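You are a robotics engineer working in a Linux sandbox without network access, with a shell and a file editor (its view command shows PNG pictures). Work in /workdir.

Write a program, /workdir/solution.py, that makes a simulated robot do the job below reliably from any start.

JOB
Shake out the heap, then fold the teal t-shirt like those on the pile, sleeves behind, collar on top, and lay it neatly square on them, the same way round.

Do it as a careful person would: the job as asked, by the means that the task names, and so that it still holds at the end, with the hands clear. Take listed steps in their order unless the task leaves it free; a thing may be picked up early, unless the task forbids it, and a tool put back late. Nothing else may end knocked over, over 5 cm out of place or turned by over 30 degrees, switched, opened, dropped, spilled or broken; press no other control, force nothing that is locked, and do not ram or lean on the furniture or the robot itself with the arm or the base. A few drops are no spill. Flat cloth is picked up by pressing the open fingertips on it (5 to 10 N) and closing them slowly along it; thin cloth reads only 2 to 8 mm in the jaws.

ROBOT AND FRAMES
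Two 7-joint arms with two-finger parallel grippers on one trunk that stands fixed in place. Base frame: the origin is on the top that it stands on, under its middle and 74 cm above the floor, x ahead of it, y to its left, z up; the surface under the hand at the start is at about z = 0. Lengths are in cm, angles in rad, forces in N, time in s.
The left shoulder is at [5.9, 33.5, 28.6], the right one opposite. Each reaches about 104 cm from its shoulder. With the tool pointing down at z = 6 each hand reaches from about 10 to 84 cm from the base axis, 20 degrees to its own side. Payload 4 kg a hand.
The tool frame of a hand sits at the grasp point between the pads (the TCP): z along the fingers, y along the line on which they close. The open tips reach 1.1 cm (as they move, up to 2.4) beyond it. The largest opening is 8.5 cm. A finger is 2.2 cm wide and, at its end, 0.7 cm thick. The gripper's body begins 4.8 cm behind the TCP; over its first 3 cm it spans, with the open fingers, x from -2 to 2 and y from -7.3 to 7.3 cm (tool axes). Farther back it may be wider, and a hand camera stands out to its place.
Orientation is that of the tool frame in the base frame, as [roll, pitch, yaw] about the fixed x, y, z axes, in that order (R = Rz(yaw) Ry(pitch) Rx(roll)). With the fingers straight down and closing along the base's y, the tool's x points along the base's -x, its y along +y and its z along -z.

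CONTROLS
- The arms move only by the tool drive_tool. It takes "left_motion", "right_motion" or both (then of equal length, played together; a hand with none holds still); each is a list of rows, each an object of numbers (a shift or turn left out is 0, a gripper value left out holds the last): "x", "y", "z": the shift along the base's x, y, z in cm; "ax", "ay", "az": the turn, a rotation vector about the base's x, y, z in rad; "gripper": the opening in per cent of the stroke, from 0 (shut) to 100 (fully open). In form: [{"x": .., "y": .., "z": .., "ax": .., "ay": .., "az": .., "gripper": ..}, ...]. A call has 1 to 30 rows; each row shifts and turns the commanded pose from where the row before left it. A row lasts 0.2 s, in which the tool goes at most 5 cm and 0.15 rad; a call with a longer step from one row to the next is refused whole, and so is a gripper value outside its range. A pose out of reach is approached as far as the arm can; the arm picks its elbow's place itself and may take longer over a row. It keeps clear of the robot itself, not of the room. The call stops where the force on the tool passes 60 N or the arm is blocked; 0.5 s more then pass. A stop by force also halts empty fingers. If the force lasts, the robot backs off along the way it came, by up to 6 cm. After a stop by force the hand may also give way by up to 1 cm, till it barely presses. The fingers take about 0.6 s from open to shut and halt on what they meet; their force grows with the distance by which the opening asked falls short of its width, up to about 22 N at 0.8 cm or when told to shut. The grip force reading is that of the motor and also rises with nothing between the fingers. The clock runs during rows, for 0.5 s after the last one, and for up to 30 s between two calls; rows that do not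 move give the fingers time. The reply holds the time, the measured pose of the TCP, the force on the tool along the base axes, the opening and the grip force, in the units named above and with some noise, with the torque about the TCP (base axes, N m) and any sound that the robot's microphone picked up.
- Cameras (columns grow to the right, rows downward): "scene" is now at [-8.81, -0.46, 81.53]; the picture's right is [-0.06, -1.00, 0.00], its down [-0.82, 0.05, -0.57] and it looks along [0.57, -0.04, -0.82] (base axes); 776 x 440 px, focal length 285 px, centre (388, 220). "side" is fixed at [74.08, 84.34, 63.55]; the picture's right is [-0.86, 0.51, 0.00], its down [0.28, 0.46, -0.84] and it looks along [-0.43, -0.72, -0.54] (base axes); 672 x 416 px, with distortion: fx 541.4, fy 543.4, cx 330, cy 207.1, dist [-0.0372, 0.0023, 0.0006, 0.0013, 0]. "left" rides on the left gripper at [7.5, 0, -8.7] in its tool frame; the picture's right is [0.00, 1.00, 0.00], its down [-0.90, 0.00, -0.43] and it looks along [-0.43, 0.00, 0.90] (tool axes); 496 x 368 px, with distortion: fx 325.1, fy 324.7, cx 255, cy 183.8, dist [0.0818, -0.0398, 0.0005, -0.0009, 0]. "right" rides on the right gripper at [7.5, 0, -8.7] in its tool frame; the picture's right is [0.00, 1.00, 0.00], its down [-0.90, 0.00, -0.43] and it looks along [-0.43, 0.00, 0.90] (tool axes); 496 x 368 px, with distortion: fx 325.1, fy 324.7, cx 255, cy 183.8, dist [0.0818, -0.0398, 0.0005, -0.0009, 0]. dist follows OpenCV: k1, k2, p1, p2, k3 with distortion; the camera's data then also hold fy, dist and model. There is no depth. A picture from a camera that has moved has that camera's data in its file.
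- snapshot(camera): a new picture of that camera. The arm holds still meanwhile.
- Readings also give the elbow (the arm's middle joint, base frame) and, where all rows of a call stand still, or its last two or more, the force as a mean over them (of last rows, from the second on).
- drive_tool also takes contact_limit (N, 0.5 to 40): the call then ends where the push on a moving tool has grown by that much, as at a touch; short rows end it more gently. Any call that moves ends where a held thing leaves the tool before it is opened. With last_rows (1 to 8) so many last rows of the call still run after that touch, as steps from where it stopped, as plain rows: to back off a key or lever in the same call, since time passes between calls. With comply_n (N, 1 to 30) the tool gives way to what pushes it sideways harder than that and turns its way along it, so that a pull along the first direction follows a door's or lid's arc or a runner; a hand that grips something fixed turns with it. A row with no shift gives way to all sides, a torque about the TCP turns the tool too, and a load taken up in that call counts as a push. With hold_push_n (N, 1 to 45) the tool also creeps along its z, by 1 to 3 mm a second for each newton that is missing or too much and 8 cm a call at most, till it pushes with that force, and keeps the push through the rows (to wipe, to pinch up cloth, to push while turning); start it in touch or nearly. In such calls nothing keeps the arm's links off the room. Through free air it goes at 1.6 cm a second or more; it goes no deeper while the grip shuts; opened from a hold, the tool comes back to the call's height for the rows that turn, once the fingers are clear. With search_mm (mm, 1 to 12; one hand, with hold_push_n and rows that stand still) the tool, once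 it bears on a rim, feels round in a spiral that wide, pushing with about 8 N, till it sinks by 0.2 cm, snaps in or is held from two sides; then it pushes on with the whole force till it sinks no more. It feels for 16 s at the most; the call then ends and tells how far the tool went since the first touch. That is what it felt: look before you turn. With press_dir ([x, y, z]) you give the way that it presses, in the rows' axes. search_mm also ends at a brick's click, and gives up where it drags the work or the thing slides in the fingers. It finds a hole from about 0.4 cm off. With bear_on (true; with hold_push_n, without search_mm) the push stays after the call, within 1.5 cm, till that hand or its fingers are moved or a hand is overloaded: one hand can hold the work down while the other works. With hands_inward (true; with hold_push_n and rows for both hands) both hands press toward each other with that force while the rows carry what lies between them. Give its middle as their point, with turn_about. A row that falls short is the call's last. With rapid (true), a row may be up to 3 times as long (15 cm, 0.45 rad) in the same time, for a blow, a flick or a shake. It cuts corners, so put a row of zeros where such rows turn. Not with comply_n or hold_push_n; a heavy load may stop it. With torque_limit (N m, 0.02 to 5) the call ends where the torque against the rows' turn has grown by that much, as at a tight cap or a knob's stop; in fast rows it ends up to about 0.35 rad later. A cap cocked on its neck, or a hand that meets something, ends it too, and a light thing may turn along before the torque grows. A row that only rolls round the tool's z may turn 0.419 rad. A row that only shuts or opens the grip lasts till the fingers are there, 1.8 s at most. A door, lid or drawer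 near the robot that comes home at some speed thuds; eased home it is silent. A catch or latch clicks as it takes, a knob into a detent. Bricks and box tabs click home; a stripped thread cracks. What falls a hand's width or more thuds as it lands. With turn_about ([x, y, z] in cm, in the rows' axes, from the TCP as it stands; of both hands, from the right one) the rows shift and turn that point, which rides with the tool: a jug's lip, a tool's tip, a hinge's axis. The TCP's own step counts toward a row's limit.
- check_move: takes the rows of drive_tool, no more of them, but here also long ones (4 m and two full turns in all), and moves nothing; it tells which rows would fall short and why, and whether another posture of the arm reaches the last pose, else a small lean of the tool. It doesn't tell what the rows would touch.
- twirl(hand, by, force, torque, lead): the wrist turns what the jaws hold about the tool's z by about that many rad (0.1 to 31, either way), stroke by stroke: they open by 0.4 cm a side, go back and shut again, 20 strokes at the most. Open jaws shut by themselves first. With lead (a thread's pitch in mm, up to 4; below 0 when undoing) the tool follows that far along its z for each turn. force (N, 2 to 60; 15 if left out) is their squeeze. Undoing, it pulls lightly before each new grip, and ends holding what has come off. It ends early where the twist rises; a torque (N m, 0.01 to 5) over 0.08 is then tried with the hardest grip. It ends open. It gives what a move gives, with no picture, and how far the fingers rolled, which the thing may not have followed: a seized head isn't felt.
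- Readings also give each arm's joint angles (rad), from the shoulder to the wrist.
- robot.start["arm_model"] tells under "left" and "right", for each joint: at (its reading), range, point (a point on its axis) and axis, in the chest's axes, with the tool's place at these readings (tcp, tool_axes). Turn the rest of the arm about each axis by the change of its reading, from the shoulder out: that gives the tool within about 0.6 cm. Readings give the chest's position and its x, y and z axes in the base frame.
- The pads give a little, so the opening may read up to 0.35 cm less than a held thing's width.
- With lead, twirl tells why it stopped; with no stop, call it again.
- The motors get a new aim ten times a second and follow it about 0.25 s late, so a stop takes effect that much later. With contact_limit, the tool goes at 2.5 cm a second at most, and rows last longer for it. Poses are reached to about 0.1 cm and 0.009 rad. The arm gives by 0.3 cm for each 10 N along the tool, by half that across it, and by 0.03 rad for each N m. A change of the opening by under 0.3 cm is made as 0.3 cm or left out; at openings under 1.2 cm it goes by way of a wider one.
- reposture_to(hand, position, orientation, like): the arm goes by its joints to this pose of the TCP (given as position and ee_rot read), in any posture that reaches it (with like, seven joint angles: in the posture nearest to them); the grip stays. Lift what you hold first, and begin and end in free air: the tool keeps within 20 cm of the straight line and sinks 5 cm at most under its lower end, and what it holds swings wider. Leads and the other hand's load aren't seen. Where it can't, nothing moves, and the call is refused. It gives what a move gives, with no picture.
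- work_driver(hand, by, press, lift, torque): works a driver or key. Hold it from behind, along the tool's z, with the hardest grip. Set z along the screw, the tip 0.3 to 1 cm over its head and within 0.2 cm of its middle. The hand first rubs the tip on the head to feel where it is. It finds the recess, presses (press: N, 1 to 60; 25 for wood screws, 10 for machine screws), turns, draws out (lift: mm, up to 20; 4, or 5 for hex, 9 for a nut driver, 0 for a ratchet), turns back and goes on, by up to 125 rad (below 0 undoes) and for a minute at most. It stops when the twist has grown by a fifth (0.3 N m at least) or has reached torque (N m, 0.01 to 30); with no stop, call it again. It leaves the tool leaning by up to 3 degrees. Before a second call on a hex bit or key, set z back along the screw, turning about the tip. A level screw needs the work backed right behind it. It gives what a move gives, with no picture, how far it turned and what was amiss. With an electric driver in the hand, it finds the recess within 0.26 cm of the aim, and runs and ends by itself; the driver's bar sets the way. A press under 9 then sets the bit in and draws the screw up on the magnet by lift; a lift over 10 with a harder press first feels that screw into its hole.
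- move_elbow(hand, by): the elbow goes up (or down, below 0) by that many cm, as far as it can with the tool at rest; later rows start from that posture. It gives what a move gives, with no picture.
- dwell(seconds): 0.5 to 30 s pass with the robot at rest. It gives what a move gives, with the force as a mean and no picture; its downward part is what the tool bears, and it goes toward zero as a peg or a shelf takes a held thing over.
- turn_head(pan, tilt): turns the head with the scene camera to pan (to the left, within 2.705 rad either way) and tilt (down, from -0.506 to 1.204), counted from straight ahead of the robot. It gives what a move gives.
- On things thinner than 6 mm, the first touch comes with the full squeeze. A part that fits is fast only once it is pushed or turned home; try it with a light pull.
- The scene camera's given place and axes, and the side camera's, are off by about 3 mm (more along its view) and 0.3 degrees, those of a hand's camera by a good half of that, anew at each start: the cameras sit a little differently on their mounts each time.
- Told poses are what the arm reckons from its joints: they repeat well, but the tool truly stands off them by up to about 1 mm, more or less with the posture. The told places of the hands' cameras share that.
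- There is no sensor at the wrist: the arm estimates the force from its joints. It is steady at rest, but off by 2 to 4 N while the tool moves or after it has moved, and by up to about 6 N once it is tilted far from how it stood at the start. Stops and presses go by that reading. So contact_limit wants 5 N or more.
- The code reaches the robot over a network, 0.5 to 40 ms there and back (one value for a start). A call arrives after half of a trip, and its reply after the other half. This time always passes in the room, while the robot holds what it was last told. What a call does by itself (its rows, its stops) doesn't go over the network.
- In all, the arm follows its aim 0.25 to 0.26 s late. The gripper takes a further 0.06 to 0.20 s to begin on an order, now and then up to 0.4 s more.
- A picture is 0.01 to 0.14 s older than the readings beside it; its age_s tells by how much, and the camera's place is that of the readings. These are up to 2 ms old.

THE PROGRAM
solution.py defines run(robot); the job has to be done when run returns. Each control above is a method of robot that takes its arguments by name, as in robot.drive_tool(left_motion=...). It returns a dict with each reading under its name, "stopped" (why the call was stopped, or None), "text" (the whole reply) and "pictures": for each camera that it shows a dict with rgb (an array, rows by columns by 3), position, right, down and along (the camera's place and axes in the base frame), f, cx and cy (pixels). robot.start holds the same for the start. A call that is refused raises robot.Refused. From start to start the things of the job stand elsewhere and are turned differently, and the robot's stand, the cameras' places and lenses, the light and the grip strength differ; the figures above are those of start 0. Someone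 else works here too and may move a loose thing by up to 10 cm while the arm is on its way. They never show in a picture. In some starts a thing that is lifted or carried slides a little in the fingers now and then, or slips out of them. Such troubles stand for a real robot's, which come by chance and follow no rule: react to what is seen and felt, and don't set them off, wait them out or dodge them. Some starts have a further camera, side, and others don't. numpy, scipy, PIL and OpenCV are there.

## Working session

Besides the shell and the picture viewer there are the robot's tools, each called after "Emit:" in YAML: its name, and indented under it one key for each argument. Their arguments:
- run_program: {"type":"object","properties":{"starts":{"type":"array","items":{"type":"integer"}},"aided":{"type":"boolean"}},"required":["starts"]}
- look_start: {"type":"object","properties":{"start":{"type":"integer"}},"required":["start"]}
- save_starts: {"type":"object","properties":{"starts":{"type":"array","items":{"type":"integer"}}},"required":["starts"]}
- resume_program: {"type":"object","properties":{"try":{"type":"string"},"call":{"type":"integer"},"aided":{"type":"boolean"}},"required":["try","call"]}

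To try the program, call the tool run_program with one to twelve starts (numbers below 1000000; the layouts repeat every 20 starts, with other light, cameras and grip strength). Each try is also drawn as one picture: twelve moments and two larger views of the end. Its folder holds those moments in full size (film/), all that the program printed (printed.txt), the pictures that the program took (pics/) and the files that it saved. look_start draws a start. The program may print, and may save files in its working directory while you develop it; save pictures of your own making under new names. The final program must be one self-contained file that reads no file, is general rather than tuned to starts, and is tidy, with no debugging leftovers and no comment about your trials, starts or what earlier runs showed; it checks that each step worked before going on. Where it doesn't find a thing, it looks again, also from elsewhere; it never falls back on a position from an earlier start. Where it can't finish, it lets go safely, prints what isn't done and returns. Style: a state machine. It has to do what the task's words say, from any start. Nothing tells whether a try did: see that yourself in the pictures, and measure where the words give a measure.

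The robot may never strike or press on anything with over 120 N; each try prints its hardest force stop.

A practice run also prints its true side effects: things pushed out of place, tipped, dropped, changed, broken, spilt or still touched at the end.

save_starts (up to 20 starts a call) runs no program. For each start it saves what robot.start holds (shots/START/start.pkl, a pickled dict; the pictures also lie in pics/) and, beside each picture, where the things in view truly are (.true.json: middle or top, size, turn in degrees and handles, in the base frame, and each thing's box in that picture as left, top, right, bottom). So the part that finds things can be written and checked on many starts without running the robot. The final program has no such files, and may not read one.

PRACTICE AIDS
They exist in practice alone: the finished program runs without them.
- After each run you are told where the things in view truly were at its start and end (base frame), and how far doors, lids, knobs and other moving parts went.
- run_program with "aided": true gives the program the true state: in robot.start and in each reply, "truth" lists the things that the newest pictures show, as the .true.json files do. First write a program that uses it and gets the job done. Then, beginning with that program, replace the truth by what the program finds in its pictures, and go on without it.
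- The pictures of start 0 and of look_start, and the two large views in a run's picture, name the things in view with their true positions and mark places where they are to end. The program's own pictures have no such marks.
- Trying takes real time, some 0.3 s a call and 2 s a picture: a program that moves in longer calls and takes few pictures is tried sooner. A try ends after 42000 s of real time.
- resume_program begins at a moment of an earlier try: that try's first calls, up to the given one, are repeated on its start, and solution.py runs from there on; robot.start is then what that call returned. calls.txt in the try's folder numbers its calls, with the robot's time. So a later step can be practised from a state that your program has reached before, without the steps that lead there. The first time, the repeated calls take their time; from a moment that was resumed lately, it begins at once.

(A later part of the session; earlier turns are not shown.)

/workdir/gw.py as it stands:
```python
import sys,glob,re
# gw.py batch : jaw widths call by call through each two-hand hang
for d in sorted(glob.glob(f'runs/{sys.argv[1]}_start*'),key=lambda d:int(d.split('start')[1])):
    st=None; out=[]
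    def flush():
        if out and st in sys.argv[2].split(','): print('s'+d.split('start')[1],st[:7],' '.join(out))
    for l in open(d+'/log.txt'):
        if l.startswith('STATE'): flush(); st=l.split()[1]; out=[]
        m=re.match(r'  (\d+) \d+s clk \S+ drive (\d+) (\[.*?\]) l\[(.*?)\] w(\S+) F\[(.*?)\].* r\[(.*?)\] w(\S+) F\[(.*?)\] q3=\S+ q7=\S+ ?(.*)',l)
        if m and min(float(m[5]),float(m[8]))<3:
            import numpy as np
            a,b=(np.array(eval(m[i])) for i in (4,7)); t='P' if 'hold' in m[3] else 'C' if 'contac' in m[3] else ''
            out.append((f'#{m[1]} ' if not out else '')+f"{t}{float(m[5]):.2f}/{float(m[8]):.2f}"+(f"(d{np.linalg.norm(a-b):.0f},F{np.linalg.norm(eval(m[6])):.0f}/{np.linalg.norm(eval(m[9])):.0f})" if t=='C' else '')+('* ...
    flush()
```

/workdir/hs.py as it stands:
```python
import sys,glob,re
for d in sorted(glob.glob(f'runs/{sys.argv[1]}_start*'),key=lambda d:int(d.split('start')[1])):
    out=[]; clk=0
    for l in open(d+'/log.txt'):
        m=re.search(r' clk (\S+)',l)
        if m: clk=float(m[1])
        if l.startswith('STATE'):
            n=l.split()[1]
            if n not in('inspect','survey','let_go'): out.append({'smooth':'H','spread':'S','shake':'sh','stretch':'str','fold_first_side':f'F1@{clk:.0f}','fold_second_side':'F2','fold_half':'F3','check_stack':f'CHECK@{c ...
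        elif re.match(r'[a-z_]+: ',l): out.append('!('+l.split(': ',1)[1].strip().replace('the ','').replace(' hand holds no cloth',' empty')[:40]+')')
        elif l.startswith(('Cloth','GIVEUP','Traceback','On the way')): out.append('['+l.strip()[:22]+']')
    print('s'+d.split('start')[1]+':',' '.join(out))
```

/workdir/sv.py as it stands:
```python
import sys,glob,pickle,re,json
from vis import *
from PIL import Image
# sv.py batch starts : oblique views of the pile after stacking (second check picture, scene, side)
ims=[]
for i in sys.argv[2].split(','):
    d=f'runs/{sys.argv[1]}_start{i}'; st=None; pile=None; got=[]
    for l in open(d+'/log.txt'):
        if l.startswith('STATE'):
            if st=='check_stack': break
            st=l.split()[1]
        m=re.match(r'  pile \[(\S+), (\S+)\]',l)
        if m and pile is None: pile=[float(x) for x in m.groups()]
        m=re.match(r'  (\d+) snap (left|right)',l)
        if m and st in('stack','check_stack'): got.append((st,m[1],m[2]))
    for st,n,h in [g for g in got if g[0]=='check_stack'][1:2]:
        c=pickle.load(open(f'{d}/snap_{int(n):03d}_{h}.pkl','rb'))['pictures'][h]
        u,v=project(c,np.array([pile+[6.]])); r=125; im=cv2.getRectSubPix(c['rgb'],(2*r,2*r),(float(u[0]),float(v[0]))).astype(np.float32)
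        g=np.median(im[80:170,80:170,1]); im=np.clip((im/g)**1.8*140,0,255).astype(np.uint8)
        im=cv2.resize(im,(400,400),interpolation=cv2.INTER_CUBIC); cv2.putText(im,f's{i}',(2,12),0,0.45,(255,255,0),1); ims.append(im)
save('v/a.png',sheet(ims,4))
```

View /workdir/v/a.png

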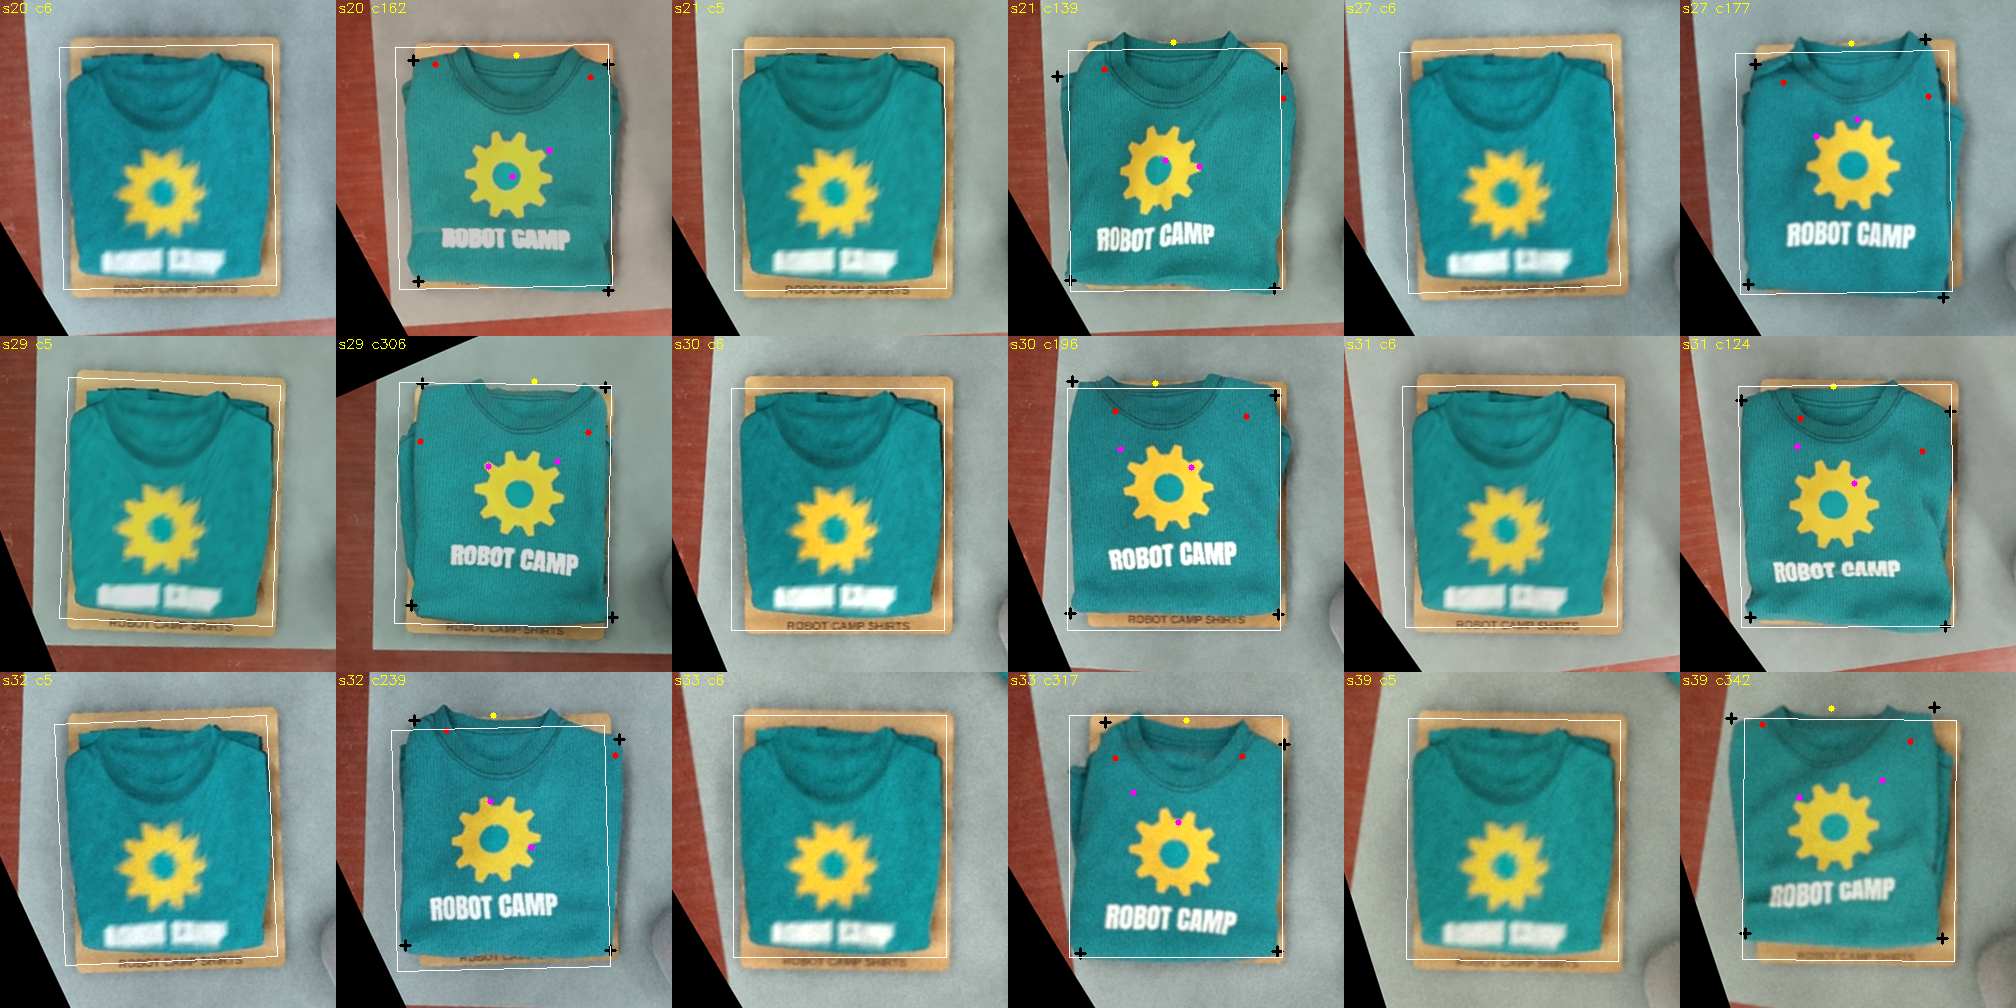

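```bash
cd /workdir && python sv.py 019 20,21,27,29,30,31,32,33,39 && cat dev.py
```

```text
# ================= DEV =================
import time as _t, pickle as _pk, traceback as _tb
_LOG=open('log.txt','w'); _T0=_t.time(); _TRUTH={}
def L(*a): print(*a,file=_LOG,flush=True)
def R1(x): return np.round(np.asarray(x,float),1).tolist()
class Proxy:
    def __init__(s,r): s.r=r; s.start=r.start; s.Refused=r.Refused; s.n=0
    def __getattr__(s,name):
        def call(**k):
            a=getattr(s.r,name)(**k); s.n+=1
            for t in a.get('truth',[]) or []:
                if t.get('name')=='teal t-shirt': _TRUTH.update(t)
            if name=='snapshot':
                p=a['pictures'][k['camera']]; _pk.dump(dict(a,pictures={k['camera']:p},T=dict(_TRUTH)),open(f"snap_{s.n:03d}_{k['camera']}.pkl",'wb'))
                L(f"  {s.n} snap {k['camera']}", *( [_TRUTH['own_corners'],'neck',_TRUTH['neck'],'open',_TRUTH['lies_open'],'top',_TRUTH['top_z']] if _TRUTH else []))
            elif 'clock' in a:
                rows=len(k.get('left_motion') or k.get('right_motion') or [])
                L(f"  {s.n} {_t.time()-_T0:.0f}s clk {a['clock']:.1f} {name[:5]} {rows} {[x[:6] for x in k if 'motion' not in x]}",*[f"{h[0]}{R1(a[h+'_position'])} w{a[h+'_grip_width']} F{R1(a[h+'_force'])} q3={a[h+'_joint angles'][2]:.1f} q7={a[h+'_joint angles'][6]:.1f}" for h in HANDS],a['stopped'] or '')
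                extra=[l for l in a.get('text','').split('\n') if l and not l.startswith(('clock','left_','right_','chest','head','left joints','right joints'))]
                if extra and not a['stopped']: L('      TEXT',extra)
            return a
        return call
def _wrap(cls,name,before=None,after=None):
    f=getattr(cls,name)
    def g(s,*a,**k):
        if before: before(s,*a)
        r=f(s,*a,**k)
        if after: after(s,r,*a)
        return r
    g.__name__=name; setattr(cls,name,g)
_N=[0]
def _save(job,tag):
    _N[0]+=1
    _pk.dump(dict(colour=(job.view.colour-1).astype(np.uint8),seen=job.view.seen,shirt=job.shirt,T=dict(_TRUTH),hist=list(job.history),call=job.robot.n),open(f'view_{_N[0]:02d}_{tag}.pkl','wb'))
for _n in ('survey','inspect','shake','stretch','spread','smooth','fold_first_side','fold_second_side','fold_half','stack','check_stack','take_back','let_go'):
    _wrap(Job,_n,before=lambda s,n=_n:L('STATE',n))
_wrap(Job,'see_shirt',after=lambda s,r,*a:(_save(s,s.history[-1]),L('  shirt area',round(area(s.shirt)),'long',R1(longest_way(s.shirt)[1])) if r else None))
_wrap(Job,'measure_pile',after=lambda s,p,*a:L('  pile',R1(p.middle),'collar',R1(np.degrees(wrap(p.collar))),R1(p.size),'top',R1(p.top),'emblem',R1(turned(p.emblem-p.middle,-p.collar))))
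def _kp(f): return np.array([f.locate(on_side(p,s),[0,1])[0] for p in (HEM,CUFF) for s in (1,-1)])
def _err(f):
    if not _TRUTH: return 0
    T=np.array(_TRUTH['own_corners'])[:,:2]; K=_kp(f)
    return min(length(K-T).max(),length(K[[1,0,3,2]]-T).max(),length(K[[1,0,2,3]]-T).max(),length(K[[0,1,3,2]]-T).max())
_wrap(Matcher,'fit',after=lambda s,r,*a:L('  fits',[f'c{f.cost:.2f} o{f.overlap:.2f} e{_err(f):.0f}' for f in r[:4]],R1(r[0].frame.middle),R1(np.degrees(wrap(r[0].frame.neck)))))
_LAY={}
_wrap(Planner,'two_hand_lay',after=lambda s,r,*a:_LAY.update({id(r[1]):(r[1],R1(r[0]),R1(a[0][0].middle[r[2]]),R1(np.degrees(a[0][0].neck[r[2]])))}))
_wrap(Job,'lay',before=lambda s,p,*a:L('  lay',*_LAY[id(p)][1:]))
_wrap(Job,'hang',before=lambda s,p,*a:L('  hang ease',R1(ease(p))))
_wrap(Planner,'flat_lay',after=lambda s,r,hold,now,h,side:L('  first',h[0],'side',side,R1(r[0])) if now is _JOB[0].arms.pose else None)
def _shape(s,r,*a):
    hs=np.arange(2.,44,6); L('  sides',R1(r.reach(0,1,hs)),R1(r.reach(0,-1,hs)),'ends',R1(r.ends([-9,-6,0,6,9])),'frame',R1(r.frame.middle),R1(np.degrees(r.frame.neck)))
_wrap(Job,'look_down',after=_shape)
def _flat(s,r,S):
    hem,sh=S.ends([-13,-7,0,7,13])[0],S.ends([-9,-7,7,9])[1]
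    L('  flat?',bool(r),'w',R1(S.widths().min()),'hem',R1(np.ptp(hem)),R1(sh-np.median(hem)),'cr',R1(100*creased(s.view,filled(S.frame.to_table(PANEL))&s.shirt)),'m',R1(list(s.planner.folding_margins(S.frame))))
_wrap(Job,'lies_flat',after=_flat)
_JOB=[]
_en=emblem_near
def emblem_near(view,place,radius):
    r=_en(view,place,radius)
    if radius==12.0 and (r is None or length(r-place)>0.6): L('  emblem off',None if r is None else R1(r-place))
    return r
_unw=Arms.unwound
def _unwound(s,paths):
    if _JOB[0].history[-1] not in ('inspect','stretch'): L('  ease',R1(ease(paths)))
    return _unw(s,paths)
Arms.unwound=_unwound
_pic=Arms.picture
_move=Arms.move
def _mv(s,*legs,**k):
    r=_move(s,*legs,**k)
    if FILM and any(LEAST_HOLD<s.opening(h)<2 for h in HANDS) and 'contact_limit' not in k:
        for c in ('side','scene'):
            if c in s.robot.start['pictures']: s.robot.r.snapshot(camera=c); s.robot.n+=1
    return r
Arms.move=_mv
FILM=True
VARIANTS={}
REAL=12500
_ins=Job.inspect
def inspect(s):
    r=_ins(s)
    if _t.time()-_T0>REAL and r.__name__!='fold_first_side': raise GiveUp('real time')
    return r
Job.inspect=inspect
_chk=Job.check_stack
def check_stack(s):
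    r=_chk(s)
    if r is None: s.arms.picture('scene')
    return r
Job.check_stack=check_stack
def _mis(s,r,o): L('  matches',bool(r),'edges',R1(np.abs(turned(o.footprint(0.0)-s.middle,-s.collar))-s.size/2),'emblem',R1(turned(o.emblem-s.emblem,-s.collar)),'T',{k:_TRUTH.get(k) for k in('centre','corners','top_z')})
_wrap(Pile,'matches',after=_mis)
_wrap(Planner,'stacking',after=lambda s,r,f,fold,end:L('  stacking',R1(r[0]),'fold',R1(fold),'end',R1(end),'fill',R1(100*area(_JOB[0].shirt)/np.diff(np.percentile(f.to_pattern(PLACES[_JOB[0].shirt]),[.5,99.5],axis=0),axis=0).prod()),'size',R1(np.diff(np.percentile(f.to_pattern(PLACES[_JOB[0].shirt]),[.5,99.5],axis=0),axis=0)[0])))
def print(*a,**k):
    import builtins
    builtins.print(*a,**dict(k,file=_LOG,flush=True))
def run(robot):
    v=VARIANTS.get(tuple(round(x) for x in robot.start['left_position']+robot.start['right_position']),{}); globals().update(v); L('VARIANT',v)
    job=Job(Proxy(robot)); _JOB.append(job); job.grips=globals().get('PRE',[]); job.face=int(__import__('os').environ.get('FACE',0));
    try: job.run()
    except GiveUp as e: L('GIVEUP',e)
    except Exception: L(_tb.format_exc())
    job.arms.settle(HANDS); L('END',' '.join(job.history))
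```

View /workdir/v/a.png

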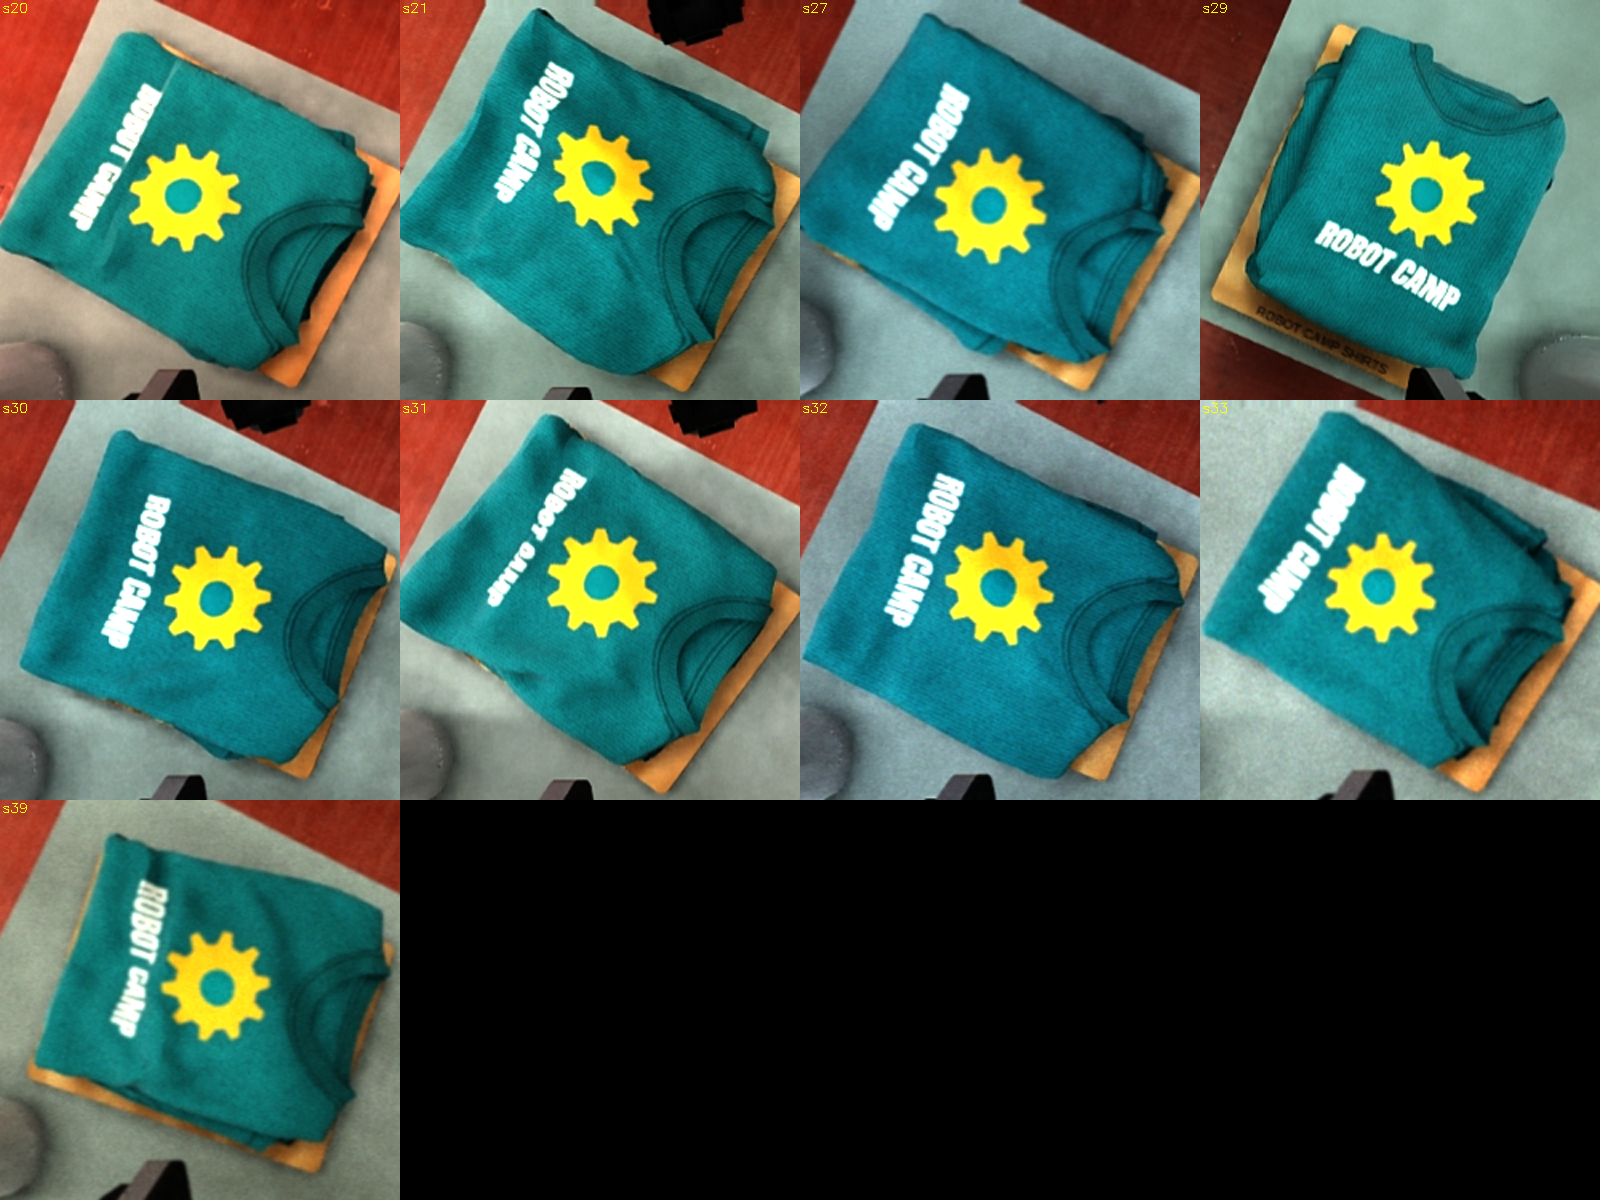

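```bash
cd /workdir && python vs.py 019 32,33,38,25 shake,stretch,spread,smooth 9 0.72
```

```text
50
```

View /workdir/v/a.png

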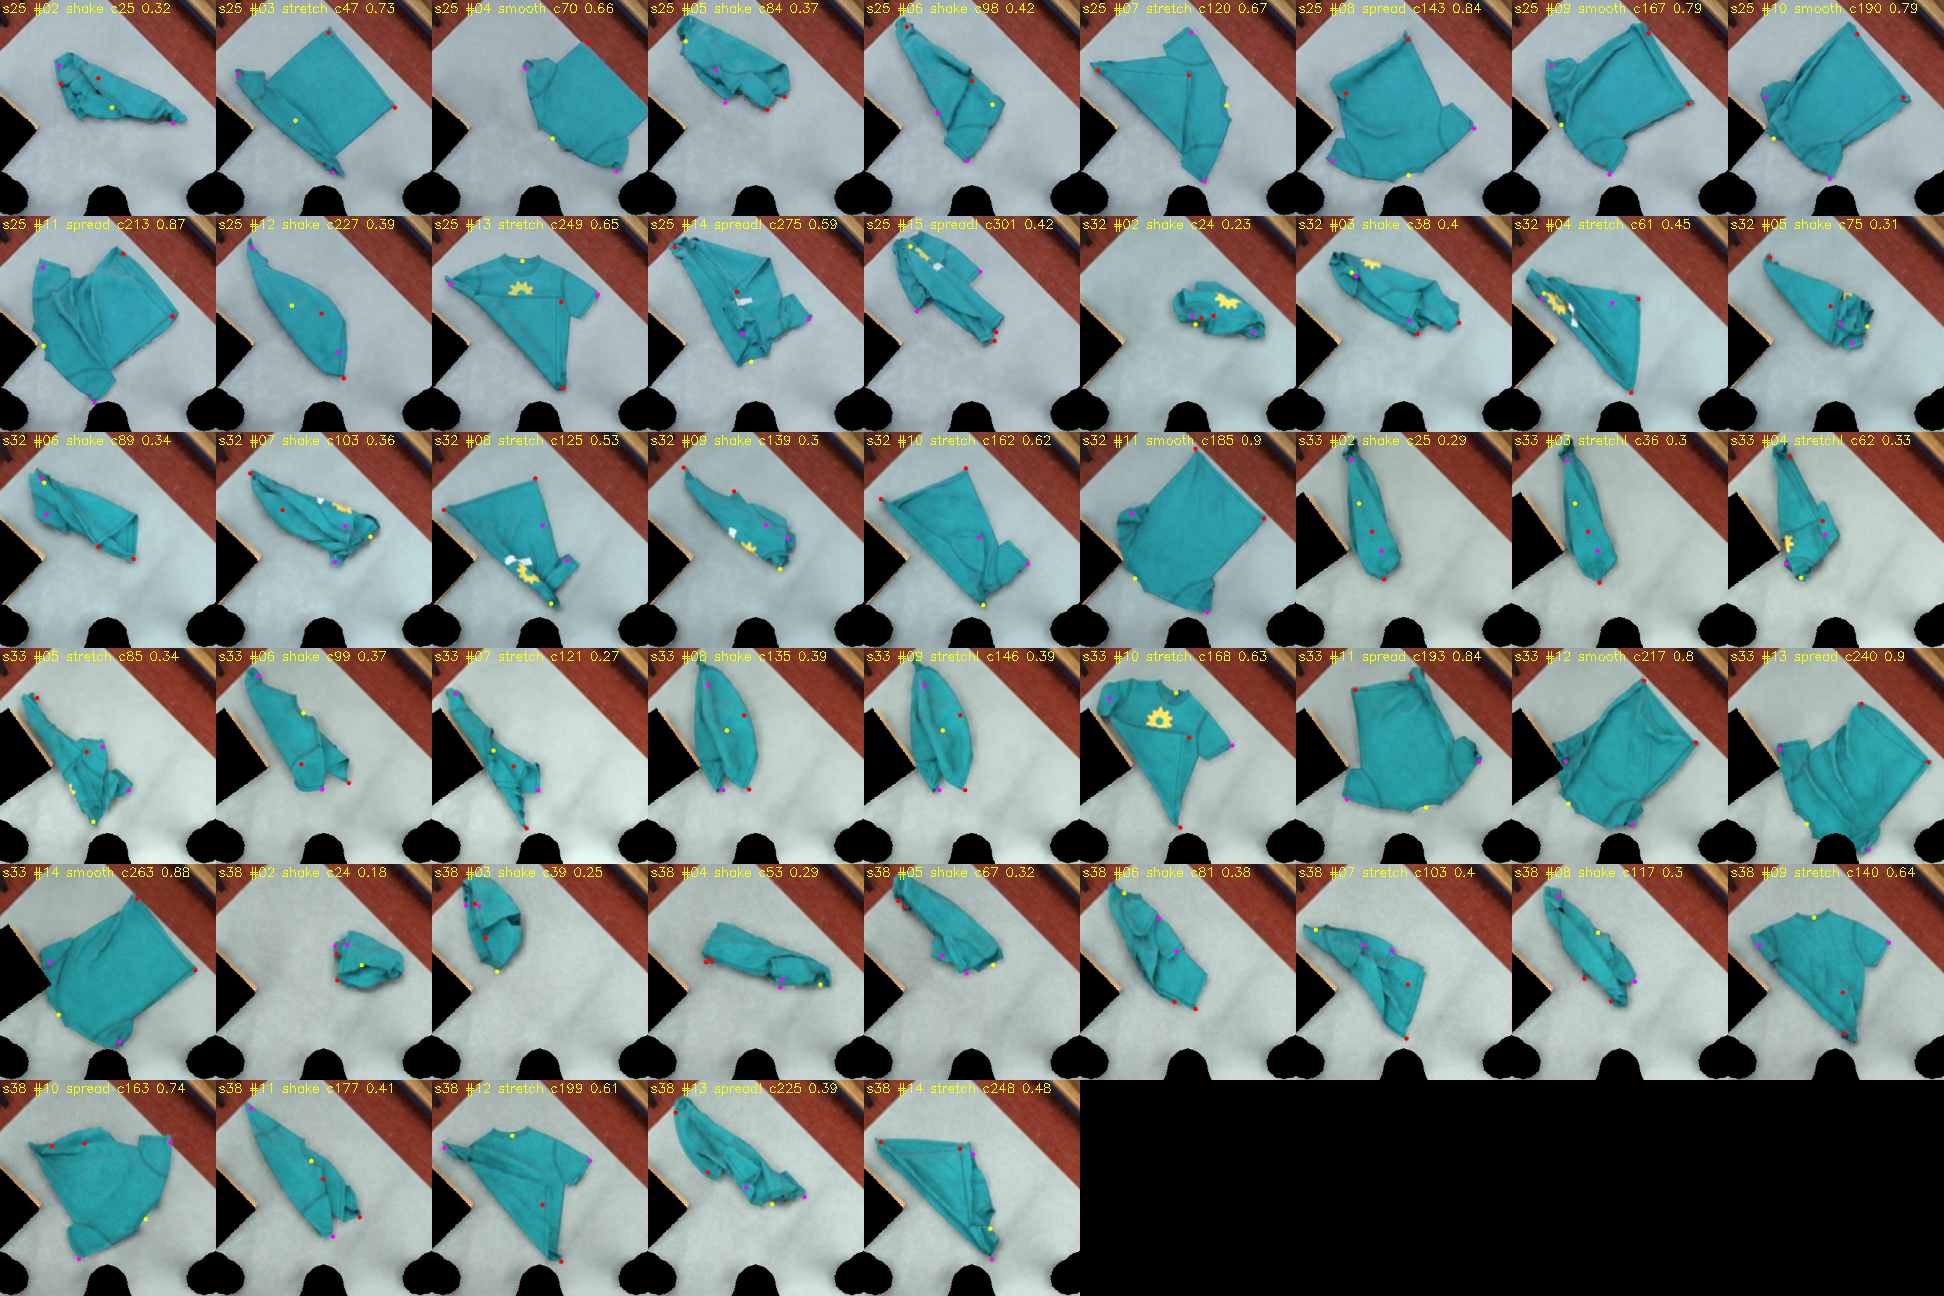

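```bash
cd /workdir && python vs.py 019 20,21,27,29,30,31,39 stretch,spread,smooth 8 0.8
```

```text
34
```

View /workdir/v/a.png

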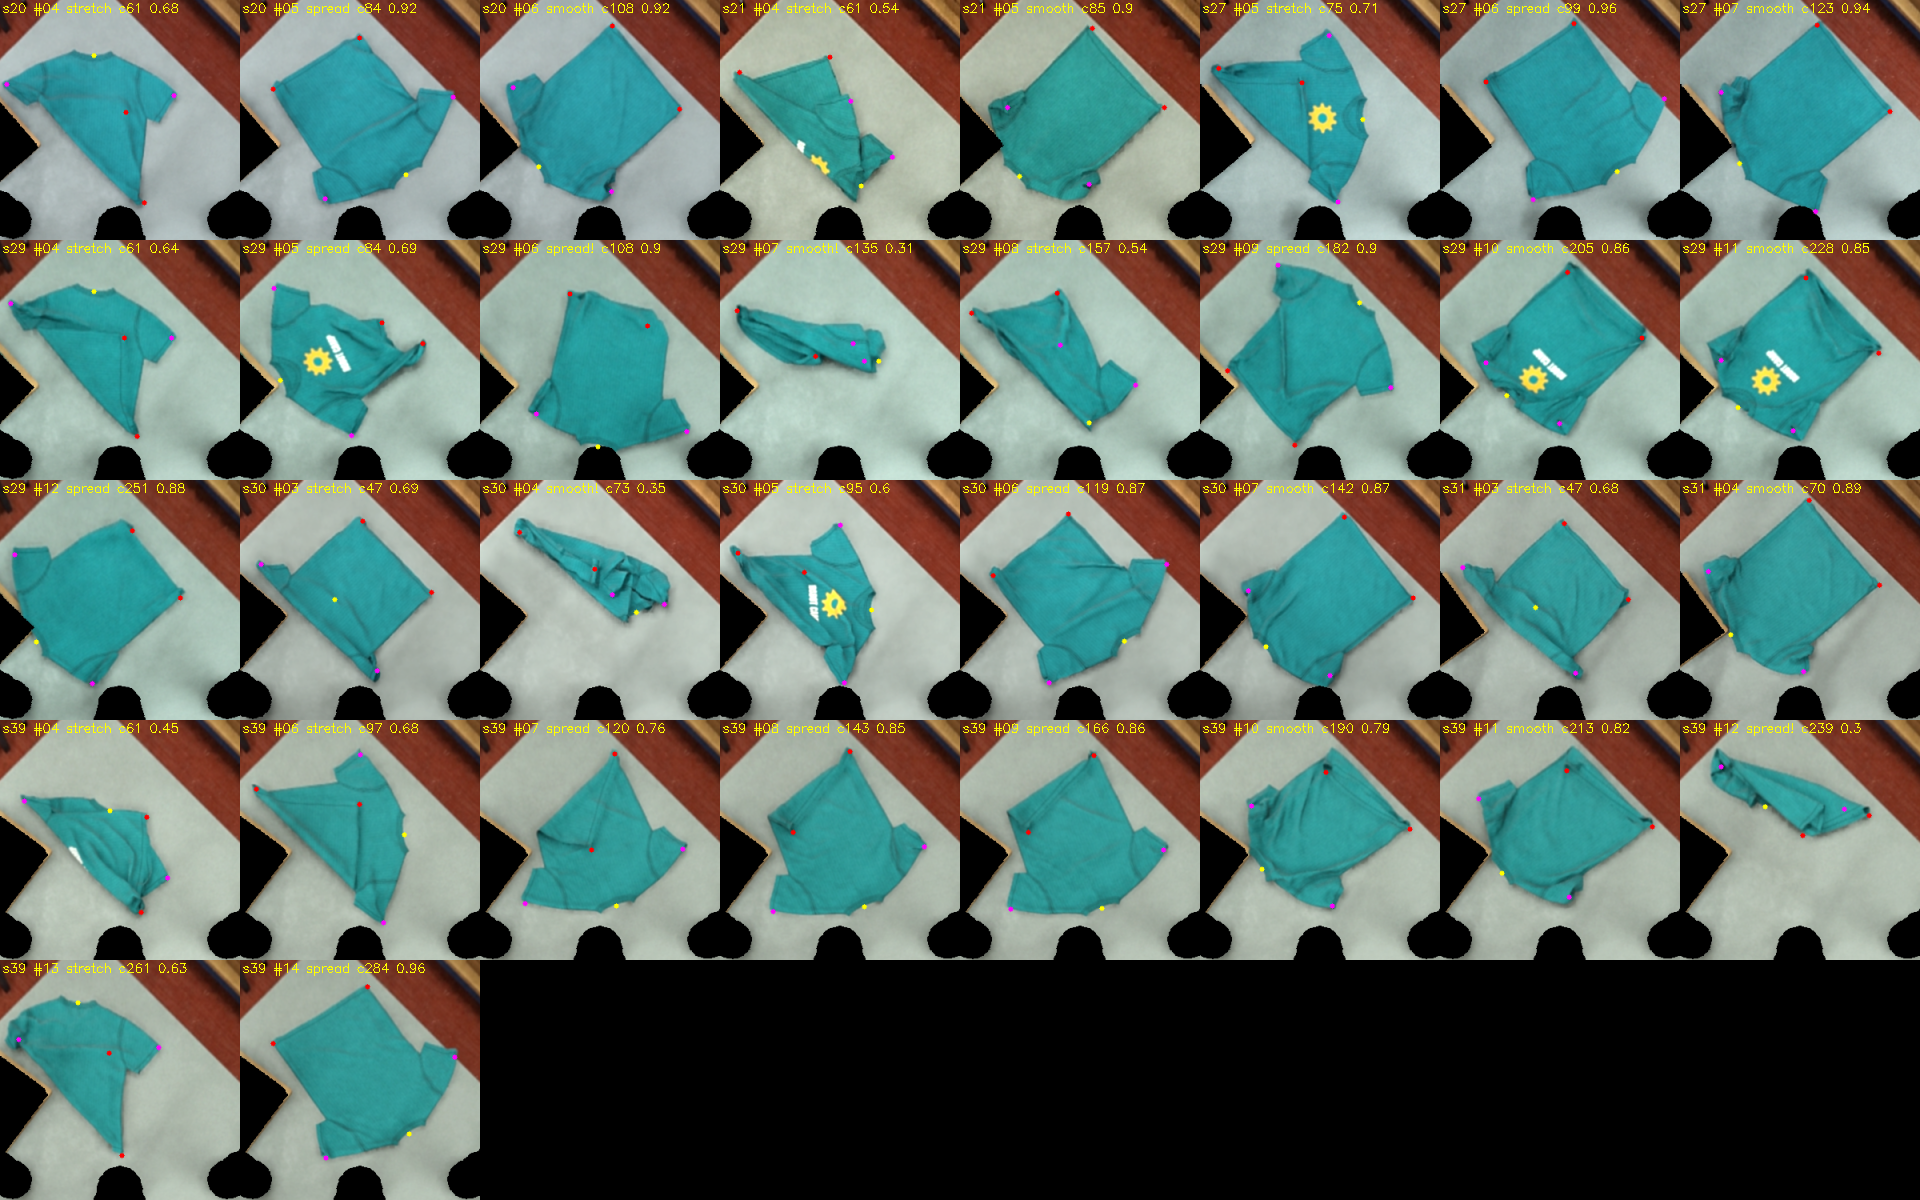

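```bash
cd /workdir && python gw.py 019 smooth,spread | cut -c1-150; echo; python hs.py 015; python hs.py 013
```

```text
s20 spread #64 P0.23/0.40 0.23/0.36 C0.23/0.36(d40,F2/3) 0.23/0.36 0.23/0.36 0.23/0.36
s20 smooth #88 P0.40/0.36 0.20/0.33 C0.20/0.33(d35,F3/6) 0.20/0.33 0.20/0.33 0.20/0.33
s21 smooth #65 P0.20/0.45 0.20/0.39 C0.20/0.39(d35,F4/3) 0.20/0.39 0.20/0.39 0.20/0.39
s25 smooth #50 P0.16/0.16 0.16/0.16 C0.16/0.16(d36,F2/5) 0.16/0.16 0.16/0.16 0.16/0.16
s25 spread #123 P0.36/0.20 0.29/0.20 C0.29/0.20(d43,F3/5) 0.29/0.20 0.29/0.20 0.29/0.20
s25 smooth #147 P0.55/0.29 0.24/0.29 C0.24/0.29(d36,F3/4) 0.24/0.29 0.24/0.29 0.24/0.29
s25 smooth #170 P0.53/0.20 0.29/0.20 C0.29/0.20(d36,F2/5) 0.29/0.20 0.29/0.20 0.29/0.20
s25 spread #193 P0.40/0.36 0.40/0.36 C0.40/0.36(d42,F5/5) 0.40/0.36 0.40/0.36 0.40/0.36
s25 spread #252 P0.43/0.36 0.40/0.32 C0.40/0.00(d41,F1/2)
s25 spread #278 P0.40/0.40 0.40/0.36 C0.36/0.04(d25,F1/2)
s26 spread #139 P0.19/0.43 0.19/0.41 C0.19/0.41(d43,F4/5) 0.19/0.41 0.19/0.41 0.19/0.41
s26 spread #164 P0.41/0.68 0.41/0.68 C0.41/0.68(d39,F4/6) 0.41/0.68 0.41/0.65 0.41/0.65
s27 spread #78 P0.20/0.28 0.20/0.28 C0.20/0.28(d43,F1/4) 0.20/0.28 0.20/0.28 0.20/0.28
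s27 smooth #103 P0.20/0.15 0.15/0.15 C0.15/0.15(d36,F2/4) 0.15/0.15 0.15/0.15 0.15/0.15
s29 spread #64 P0.28/0.60 0.28/0.36 C0.28/0.36(d41,F3/4) 0.28/0.36 0.28/0.36 0.28/0.36
s29 spread #87 P0.28/0.41 0.28/0.41 C0.28/0.41(d38,F4/4) 0.28/0.41 0.28/0.41 0.28/0.41 0.28/0.41
s29 smooth #112 P0.64/0.56 0.32/0.52 C0.32/0.00(d32,F2/1)
s29 spread #160 P0.41/0.24 0.36/0.20 C0.36/0.20(d43,F3/4) 0.36/0.20 0.36/0.20 0.32/0.20
s29 smooth #185 P0.56/0.43 0.28/0.41 C0.28/0.41(d34,F2/3) 0.28/0.41 0.28/0.41 0.28/0.41
s29 smooth #208 P0.41/0.15 0.36/0.15 C0.36/0.15(d35,F2/6) 0.36/0.15 0.36/0.15 0.36/0.15
s29 spread #231 P0.36/0.52 0.36/0.48 C0.36/0.48(d41,F3/3) 0.36/0.48 0.36/0.48 0.36/0.48
s30 smooth #50 P0.36/0.43 0.36/0.36 C0.36/0.00(d36,F1/2)
s30 spread #99 P0.26/0.73 0.26/0.36 C0.26/0.36(d42,F5/4) 0.26/0.36 0.26/0.36 0.26/0.36
s30 smooth #122 P0.59/0.59 0.33/0.26 C0.33/0.26(d33,F4/5) 0.33/0.26 0.33/0.23 0.33/0.23
s31 smooth #50 P0.42/0.30 0.42/0.30 C0.42/0.27(d35,F3/2) 0.42/0.27 0.34/0.27 0.34/0.27
s32 smooth #165 P0.31/0.35 0.27/0.31 C0.27/0.31(d35,F5/5) 0.27/0.31 0.27/0.31 0.27/0.31
s33 spread #172 P0.43/0.32 0.41/0.32 C0.41/0.32(d41,F4/5) 0.41/0.32 0.41/0.32 0.41/0.32
s33 smooth #197 P0.16/0.16 0.16/0.16 C0.16/0.16(d34,F3/5) 0.16/0.16 0.16/0.16 0.16/0.16
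s33 spread #220 P0.68/0.57 0.65/0.35 C0.65/0.35(d40,F4/5) 0.65/0.35 0.65/0.35 0.65/0.32
s33 smooth #243 P0.57/0.19 0.35/0.19 C0.35/0.19(d35,F5/5) 0.35/0.19 0.35/0.19 0.35/0.19
s38 spread #143 P0.41/0.37 0.37/0.37 C0.37/0.37(d43,F4/4) 0.37/0.37 0.37/0.37 0.37/0.37
s38 spread #202 P0.33/0.48 0.33/0.41 C0.33/0.00(d43,F2/3)
s39 spread #100 P0.44/0.44 0.44/0.39 C0.39/0.39(d42,F5/4) 0.39/0.39 0.39/0.39 0.39/0.39
s39 spread #123 P0.28/0.44 0.28/0.23 C0.28/0.23(d42,F5/3) 0.28/0.23 0.28/0.23 0.28/0.23
s39 spread #146 P0.44/0.44 0.39/0.39 C0.39/0.39(d41,F4/2) 0.39/0.39 0.37/0.39 0.39/0.39
s39 smooth #169 P0.44/0.39 0.21/0.37 C0.21/0.37(d35,F5/3) 0.21/0.37 0.21/0.32 0.21/0.32
s39 smooth #193 P0.23/0.32 0.23/0.32 C0.23/0.32(d35,F4/3) 0.23/0.32 0.23/0.28 0.23/0.28
s39 spread #216 P0.76/0.44 0.71/0.44 C0.71/0.00(d43,F4/2)
s39 spread #264 P0.48/0.53 0.39/0.23 C0.28/0.23(d42,F4/3) 0.23/0.23 0.28/0.23 0.28/0.23

s2: sh sh str S H F1@194 F2 F3 stack CHECK@280 !(shirt does not lie square on pile) take_back sh [GIVEUP real time]
s3: sh sh str sh sh str S H H F1@304 F2 F3 stack CHECK@397 !(an arm fell short of its goal) take_back [GIVEUP real time]
s4: sh str H !(an arm fell short of its goal) !(an arm fell short of its goal) H F1@153 F2 F3 stack CHECK@255 !(shirt does not lie square on pile) take_back [GIVEUP real time]
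s6: sh sh sh sh !(an arm fell short of its goal) !(an arm fell short of its goal) sh sh !(an arm fell short of its goal) sh sh [GIVEUP real time]
s8: sh sh str S S H F1@221 F2 F3 stack CHECK@306
s13: sh sh sh sh sh str !(left empty) str !(left empty) str S !(right empty) H [GIVEUP real time]
s14: sh sh str S S H F1@200 F2 F3 stack CHECK@286
s15: sh str H F1@115 F2 F3 stack CHECK@202
s16: sh sh str S H F1@174 F2 F3 stack CHECK@264 !(shirt does not lie square on pile) take_back [GIVEUP real time]
s17: sh str H F1@111 F2 F3 stack CHECK@196 !(shirt does not lie square on pile) take_back sh sh str S !(left empty) [GIVEUP real time]
s18: sh sh str sh str S H !(an arm fell short of its goal) !(an arm fell short of its goal) sh sh str [GIVEUP real time]
s19: sh sh str S !(left empty) str S !(right empty) str S [GIVEUP real time]
s0: sh sh str S H !(right empty) F1@193 F2 F3 stack CHECK@313
s1: sh sh str S H F1@169 F2 F3 stack CHECK@253
s2: sh sh str H sh str sh !(left empty) S F1@267 F2 !(a corner of hem is not flat) [GIVEUP real time]
s3: sh sh str H !(shirt is not in view) !(shirt is not in view) !(shirt is not in view) !(shirt is not in view) !(shirt is not in view) !(shirt is not in view) !(shirt is not in view) !(shirt is not in view) !(shirt is not in view) !(shirt is not in view) !(shirt is not in view) !(shirt is not in view) !(shirt is not in view) !(shirt is not in view) !(shirt is not in view) !(shirt is not in view) !(shirt is not in view) !(shirt is not in view) !(shirt is not in view) !(shirt is not in view) !(shirt is not in view) !(shirt is not in view) !(shirt is not in view) !(shirt is not in view) !(shirt is not in view) !(shirt is not in view) !(shirt is not in view) !(shirt is not in view) !(shirt is not in view) !(shirt is not in view) !(shirt is not in view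) [GIVEUP too many attemp]
s4: sh !(right empty) sh !(left empty) sh str H sh !(left empty) sh str S [GIVEUP real time]
s5: sh str H F1@113 F2 F3 stack CHECK@204
s7: sh sh str !(right empty) sh str H S F1@245 F2 F3 !(an arm fell short of its goal) [GIVEUP real time]
s8: sh sh !(left empty) sh sh !(left empty) sh sh str sh !(left empty) sh str [GIVEUP real time]
s9: sh sh !(stopped in row 13 (left hand): held thin) sh str H S F1@240 F2 F3 stack CHECK@342
s10: sh str H H H S F1@213 !(an arm fell short of its goal) [GIVEUP real time]
s11: sh !(right empty) sh !(left empty) sh str H F1@129 F2 F3 stack CHECK@210
s12: sh sh str S H F1@160 F2 F3 !(left empty) sh !(right empty) sh [GIVEUP real time]
```

```bash
cd /workdir && cat lg.py; python lg.py 019_start25 1 44 72 | cut -c1-260
```

```text
import sys,re
# lg.py run [level] [from] [to]: 0 = states and notes, 1 = + moves compact
d=sys.argv[1]; lv=int(sys.argv[2]) if len(sys.argv)>2 else 0
a,b=(int(sys.argv[3]),int(sys.argv[4])) if len(sys.argv)>3 else (0,9999)
n=0; out=[]
for l in open(f'runs/{d}/log.txt'):
    l=l.rstrip(); m=re.match(r'  (\d+) ',l)
    if m: n=int(m[1])
    if not a<=n<=b: continue
    if m:
        if ' snap ' in l:
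            if lv>=2: out.append(l)
            continue
        if lv<1:
            if not re.search(r'q7=\S+ ?$',l): out.append('  STOP '+str(n)+' '+l.split('q7=')[-1][4:90])
            continue
        l=re.sub(r' \d+s clk','',l); l=re.sub(r"[\[\]',]",'',l); l=re.sub(r'(w\d+\.\d\d)\d+',r'\1',l); l=l.replace(' F0.0 0.0 0.0','').replace('drive ','')
        if lv<2: l=re.sub(r' q3=\S+ q7=\S+','',l)
    if l.startswith('STATE'): l=f'{n} {l[6:].upper()}'
    if 'TEXT' in l: l=l[:160]
    out.append(l)
print('\n'.join(out) if lv else re.sub(r'\n  +',' | ','\n'.join(out)))
44 INSPECT
  45 86.0 9 rapid l42.1 44.0 30.4 w8.52 F1.1 0.2 -1.1 r42.2 -44.2 30.4 w8.47 F1.8 -0.3 2.2
  shirt area 1358 long 56.2
  fits ['c5.17 o0.76 e6', 'c5.47 o0.75 e44'] [38.5, 3.0] 130.2
  fits ['c0.55 o0.93 e6', 'c0.59 o0.93 e6', 'c2.47 o0.84 e45', 'c2.65 o0.83 e37'] [36.6, 4.2] 131.0
47 SMOOTH
  hang ease 5.3
  48 90.8 11 rapid l63.7 -2.7 3.1 w3.79 F0.6 -0.5 1.2 r39.2 -23.0 3.1 w3.72 F2.1 1.9 2.1
  50 95.2 16 hold_p press_ l63.8 -2.7 2.6 w0.16 F-0.3 0.9 7.3 r39.3 -23.0 2.6 w0.16 F3.0 1.0 7.0
  51 97.7 9 rapid l43.4 13.3 52.1 w0.16 F0.3 -1.5 -0.6 r43.6 -13.3 52.4 w0.16 F1.2 0.2 1.9
  54 100.3 10 contac l43.5 17.8 52.1 w0.16 F0.0 -2.2 -0.1 r43.6 -17.8 52.4 w0.16 F3.4 1.4 2.8
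  55 101.4 3  l43.5 16.6 52.1 w0.16 F-0.7 -0.5 0.5 r43.6 -16.6 52.4 w0.16 F2.6 0.0 0.5
  first l side 1 -1.2
  first l side -1 -8.2
  lay -1.2 [39.0, 1.0] 130.0
  59 104.5 11  l32.8 33.3 50.1 w0.16 F1.1 -0.5 -1.4 r8.2 12.0 50.4 w0.16 F2.6 1.4 1.8
  62 108.3 16  l64.6 -4.2 3.2 w0.16 F0.5 0.5 1.0 r39.8 -25.3 3.4 w0.16 F1.6 1.5 2.1
  65 111.3 7  l63.6 -6.2 18.2 w8.52 F0.5 0.1 -0.1 r42.0 -24.8 18.5 w8.52 F1.5 1.7 0.6
67 INSPECT
  68 114.3 8 rapid l41.9 44.1 30.1 w8.52 F-0.1 -1.7 0.0 r42.0 -44.1 30.4 w8.52 F2.5 1.4 0.7
  shirt area 1158 long 50.0
  fits ['c7.96 o0.68 e43', 'c7.98 o0.67 e36'] [38.4, -16.0] -125.3
  fits ['c0.60 o0.94 e16', 'c0.62 o0.93 e16', 'c1.78 o0.85 e4', 'c2.13 o0.83 e20'] [42.5, -20.3] 132.7
70 SHAKE
  71 117.5 11 rapid l32.7 -1.8 3.5 w4.72 F0.0 -0.1 0.7 r41.9 -44.1 30.4 w4.72 F2.4 0.8 1.0
```

```bash
cd /workdir && ls runs/019_start25 | head -30; ls runs/019_start25/pics | sed -n 25,50p; cat pk.py rl.py
```

```text
calls.txt
film
film.png
log.txt
pics
printed.txt
snap_004_scene.pkl
snap_006_right.pkl
snap_008_right.pkl
snap_010_left.pkl
snap_011_scene.pkl
snap_013_scene.pkl
snap_022_right.pkl
snap_024_left.pkl
snap_025_scene.pkl
snap_027_scene.pkl
snap_043_right.pkl
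snap_044_left.pkl
snap_046_left.pkl
snap_047_scene.pkl
snap_049_scene.pkl
snap_058_scene.pkl
snap_066_left.pkl
snap_067_right.pkl
snap_069_left.pkl
snap_070_scene.pkl
snap_072_scene.pkl
snap_081_left.pkl
snap_083_left.pkl
snap_084_scene.pkl
024_side.json
024_side.png
025_scene.json
025_scene.png
027_right.json
027_right.png
029_left.json
029_left.png
030_scene.json
030_scene.png
032_scene.json
032_scene.png
036_side.json
036_side.png
037_scene.json
037_scene.png
040_side.json
040_side.png
041_scene.json
041_scene.png
043_side.json
043_side.png
044_scene.json
044_scene.png
046_side.json
046_side.png
import sys,glob
from vis import *
# pk.py run ncols size call1,start:call2,.. [x y z R]: crops of the snapshots (by call number) round a point
def pic(dd,n):
    calls=[int(l.split()[0]) for l in open(f'runs/{dd}/calls.txt') if 'snapshot' in l]
    fs=sorted(f for f in glob.glob(f'runs/{dd}/pics/*.png') if '/000_' not in f)
    return fs[calls.index(n)]
if __name__=='__main__':
  d=sys.argv[1]; P=np.array([float(a) for a in sys.argv[5:8]] or [38,10,10]); R=float(sys.argv[8]) if len(sys.argv)>8 else 32; S=int(sys.argv[3]); ims=[]
  for n in sys.argv[4].split(','):
    dd=d
    if ':' in n: dd=d.split('start')[0]+'start'+n.split(':')[0]; n=n.split(':')[1]
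    f=pic(dd,int(n)); c=load(f); u,v=project(c,P); r=c['f']*R/np.linalg.norm(P-c['position'])
    M=np.array([[S/2/r,0,S/2-u*S/2/r],[0,S/2/r,S/2-v*S/2/r]]); im=cv2.warpAffine(c['rgb'],M,(S,S),flags=cv2.INTER_CUBIC)
    cv2.putText(im,'s'+dd.split('start')[1]+' c'+n,(2,14),0,0.5,(255,255,0),1); ims.append(im)
  save('v/a.png',sheet(ims,int(sys.argv[2])))
import sys,re,glob
from vis import *
from pk import pic
# rl.py ncols run:call ... : scene picture just before the release at that call, and the next scene picture, laid flat
ims=[]
for a in sys.argv[2:]:
    dd,n=a.split(':'); n=int(n); dd=dd.replace('s','_start')
    calls=[int(l.split()[0]) for l in open(f'runs/{dd}/calls.txt') if 'snapshot' in l]
    sc=[k for k in calls if 'scene' in pic(dd,k)]
    for k in (max(k for k in sc if k<n),min(k for k in sc if k>n)):
        c=load(pic(dd,k)); X,Y=np.meshgrid(np.arange(82,2,-.25),np.arange(42,-38,-.25),indexing='ij'); u,v=project(c,np.stack([X,Y,0*X+.5],-1))
        im=cv2.remap(c['rgb'],u.astype(np.float32),v.astype(np.float32),cv2.INTER_CUBIC); im=np.clip(im*1.25,0,255).astype(np.uint8)
        cv2.putText(im,f'{a} c{k}',(2,12),0,0.45,(255,255,0),1); ims.append(im)
save('v/a.png',sheet(ims,int(sys.argv[1])))
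```

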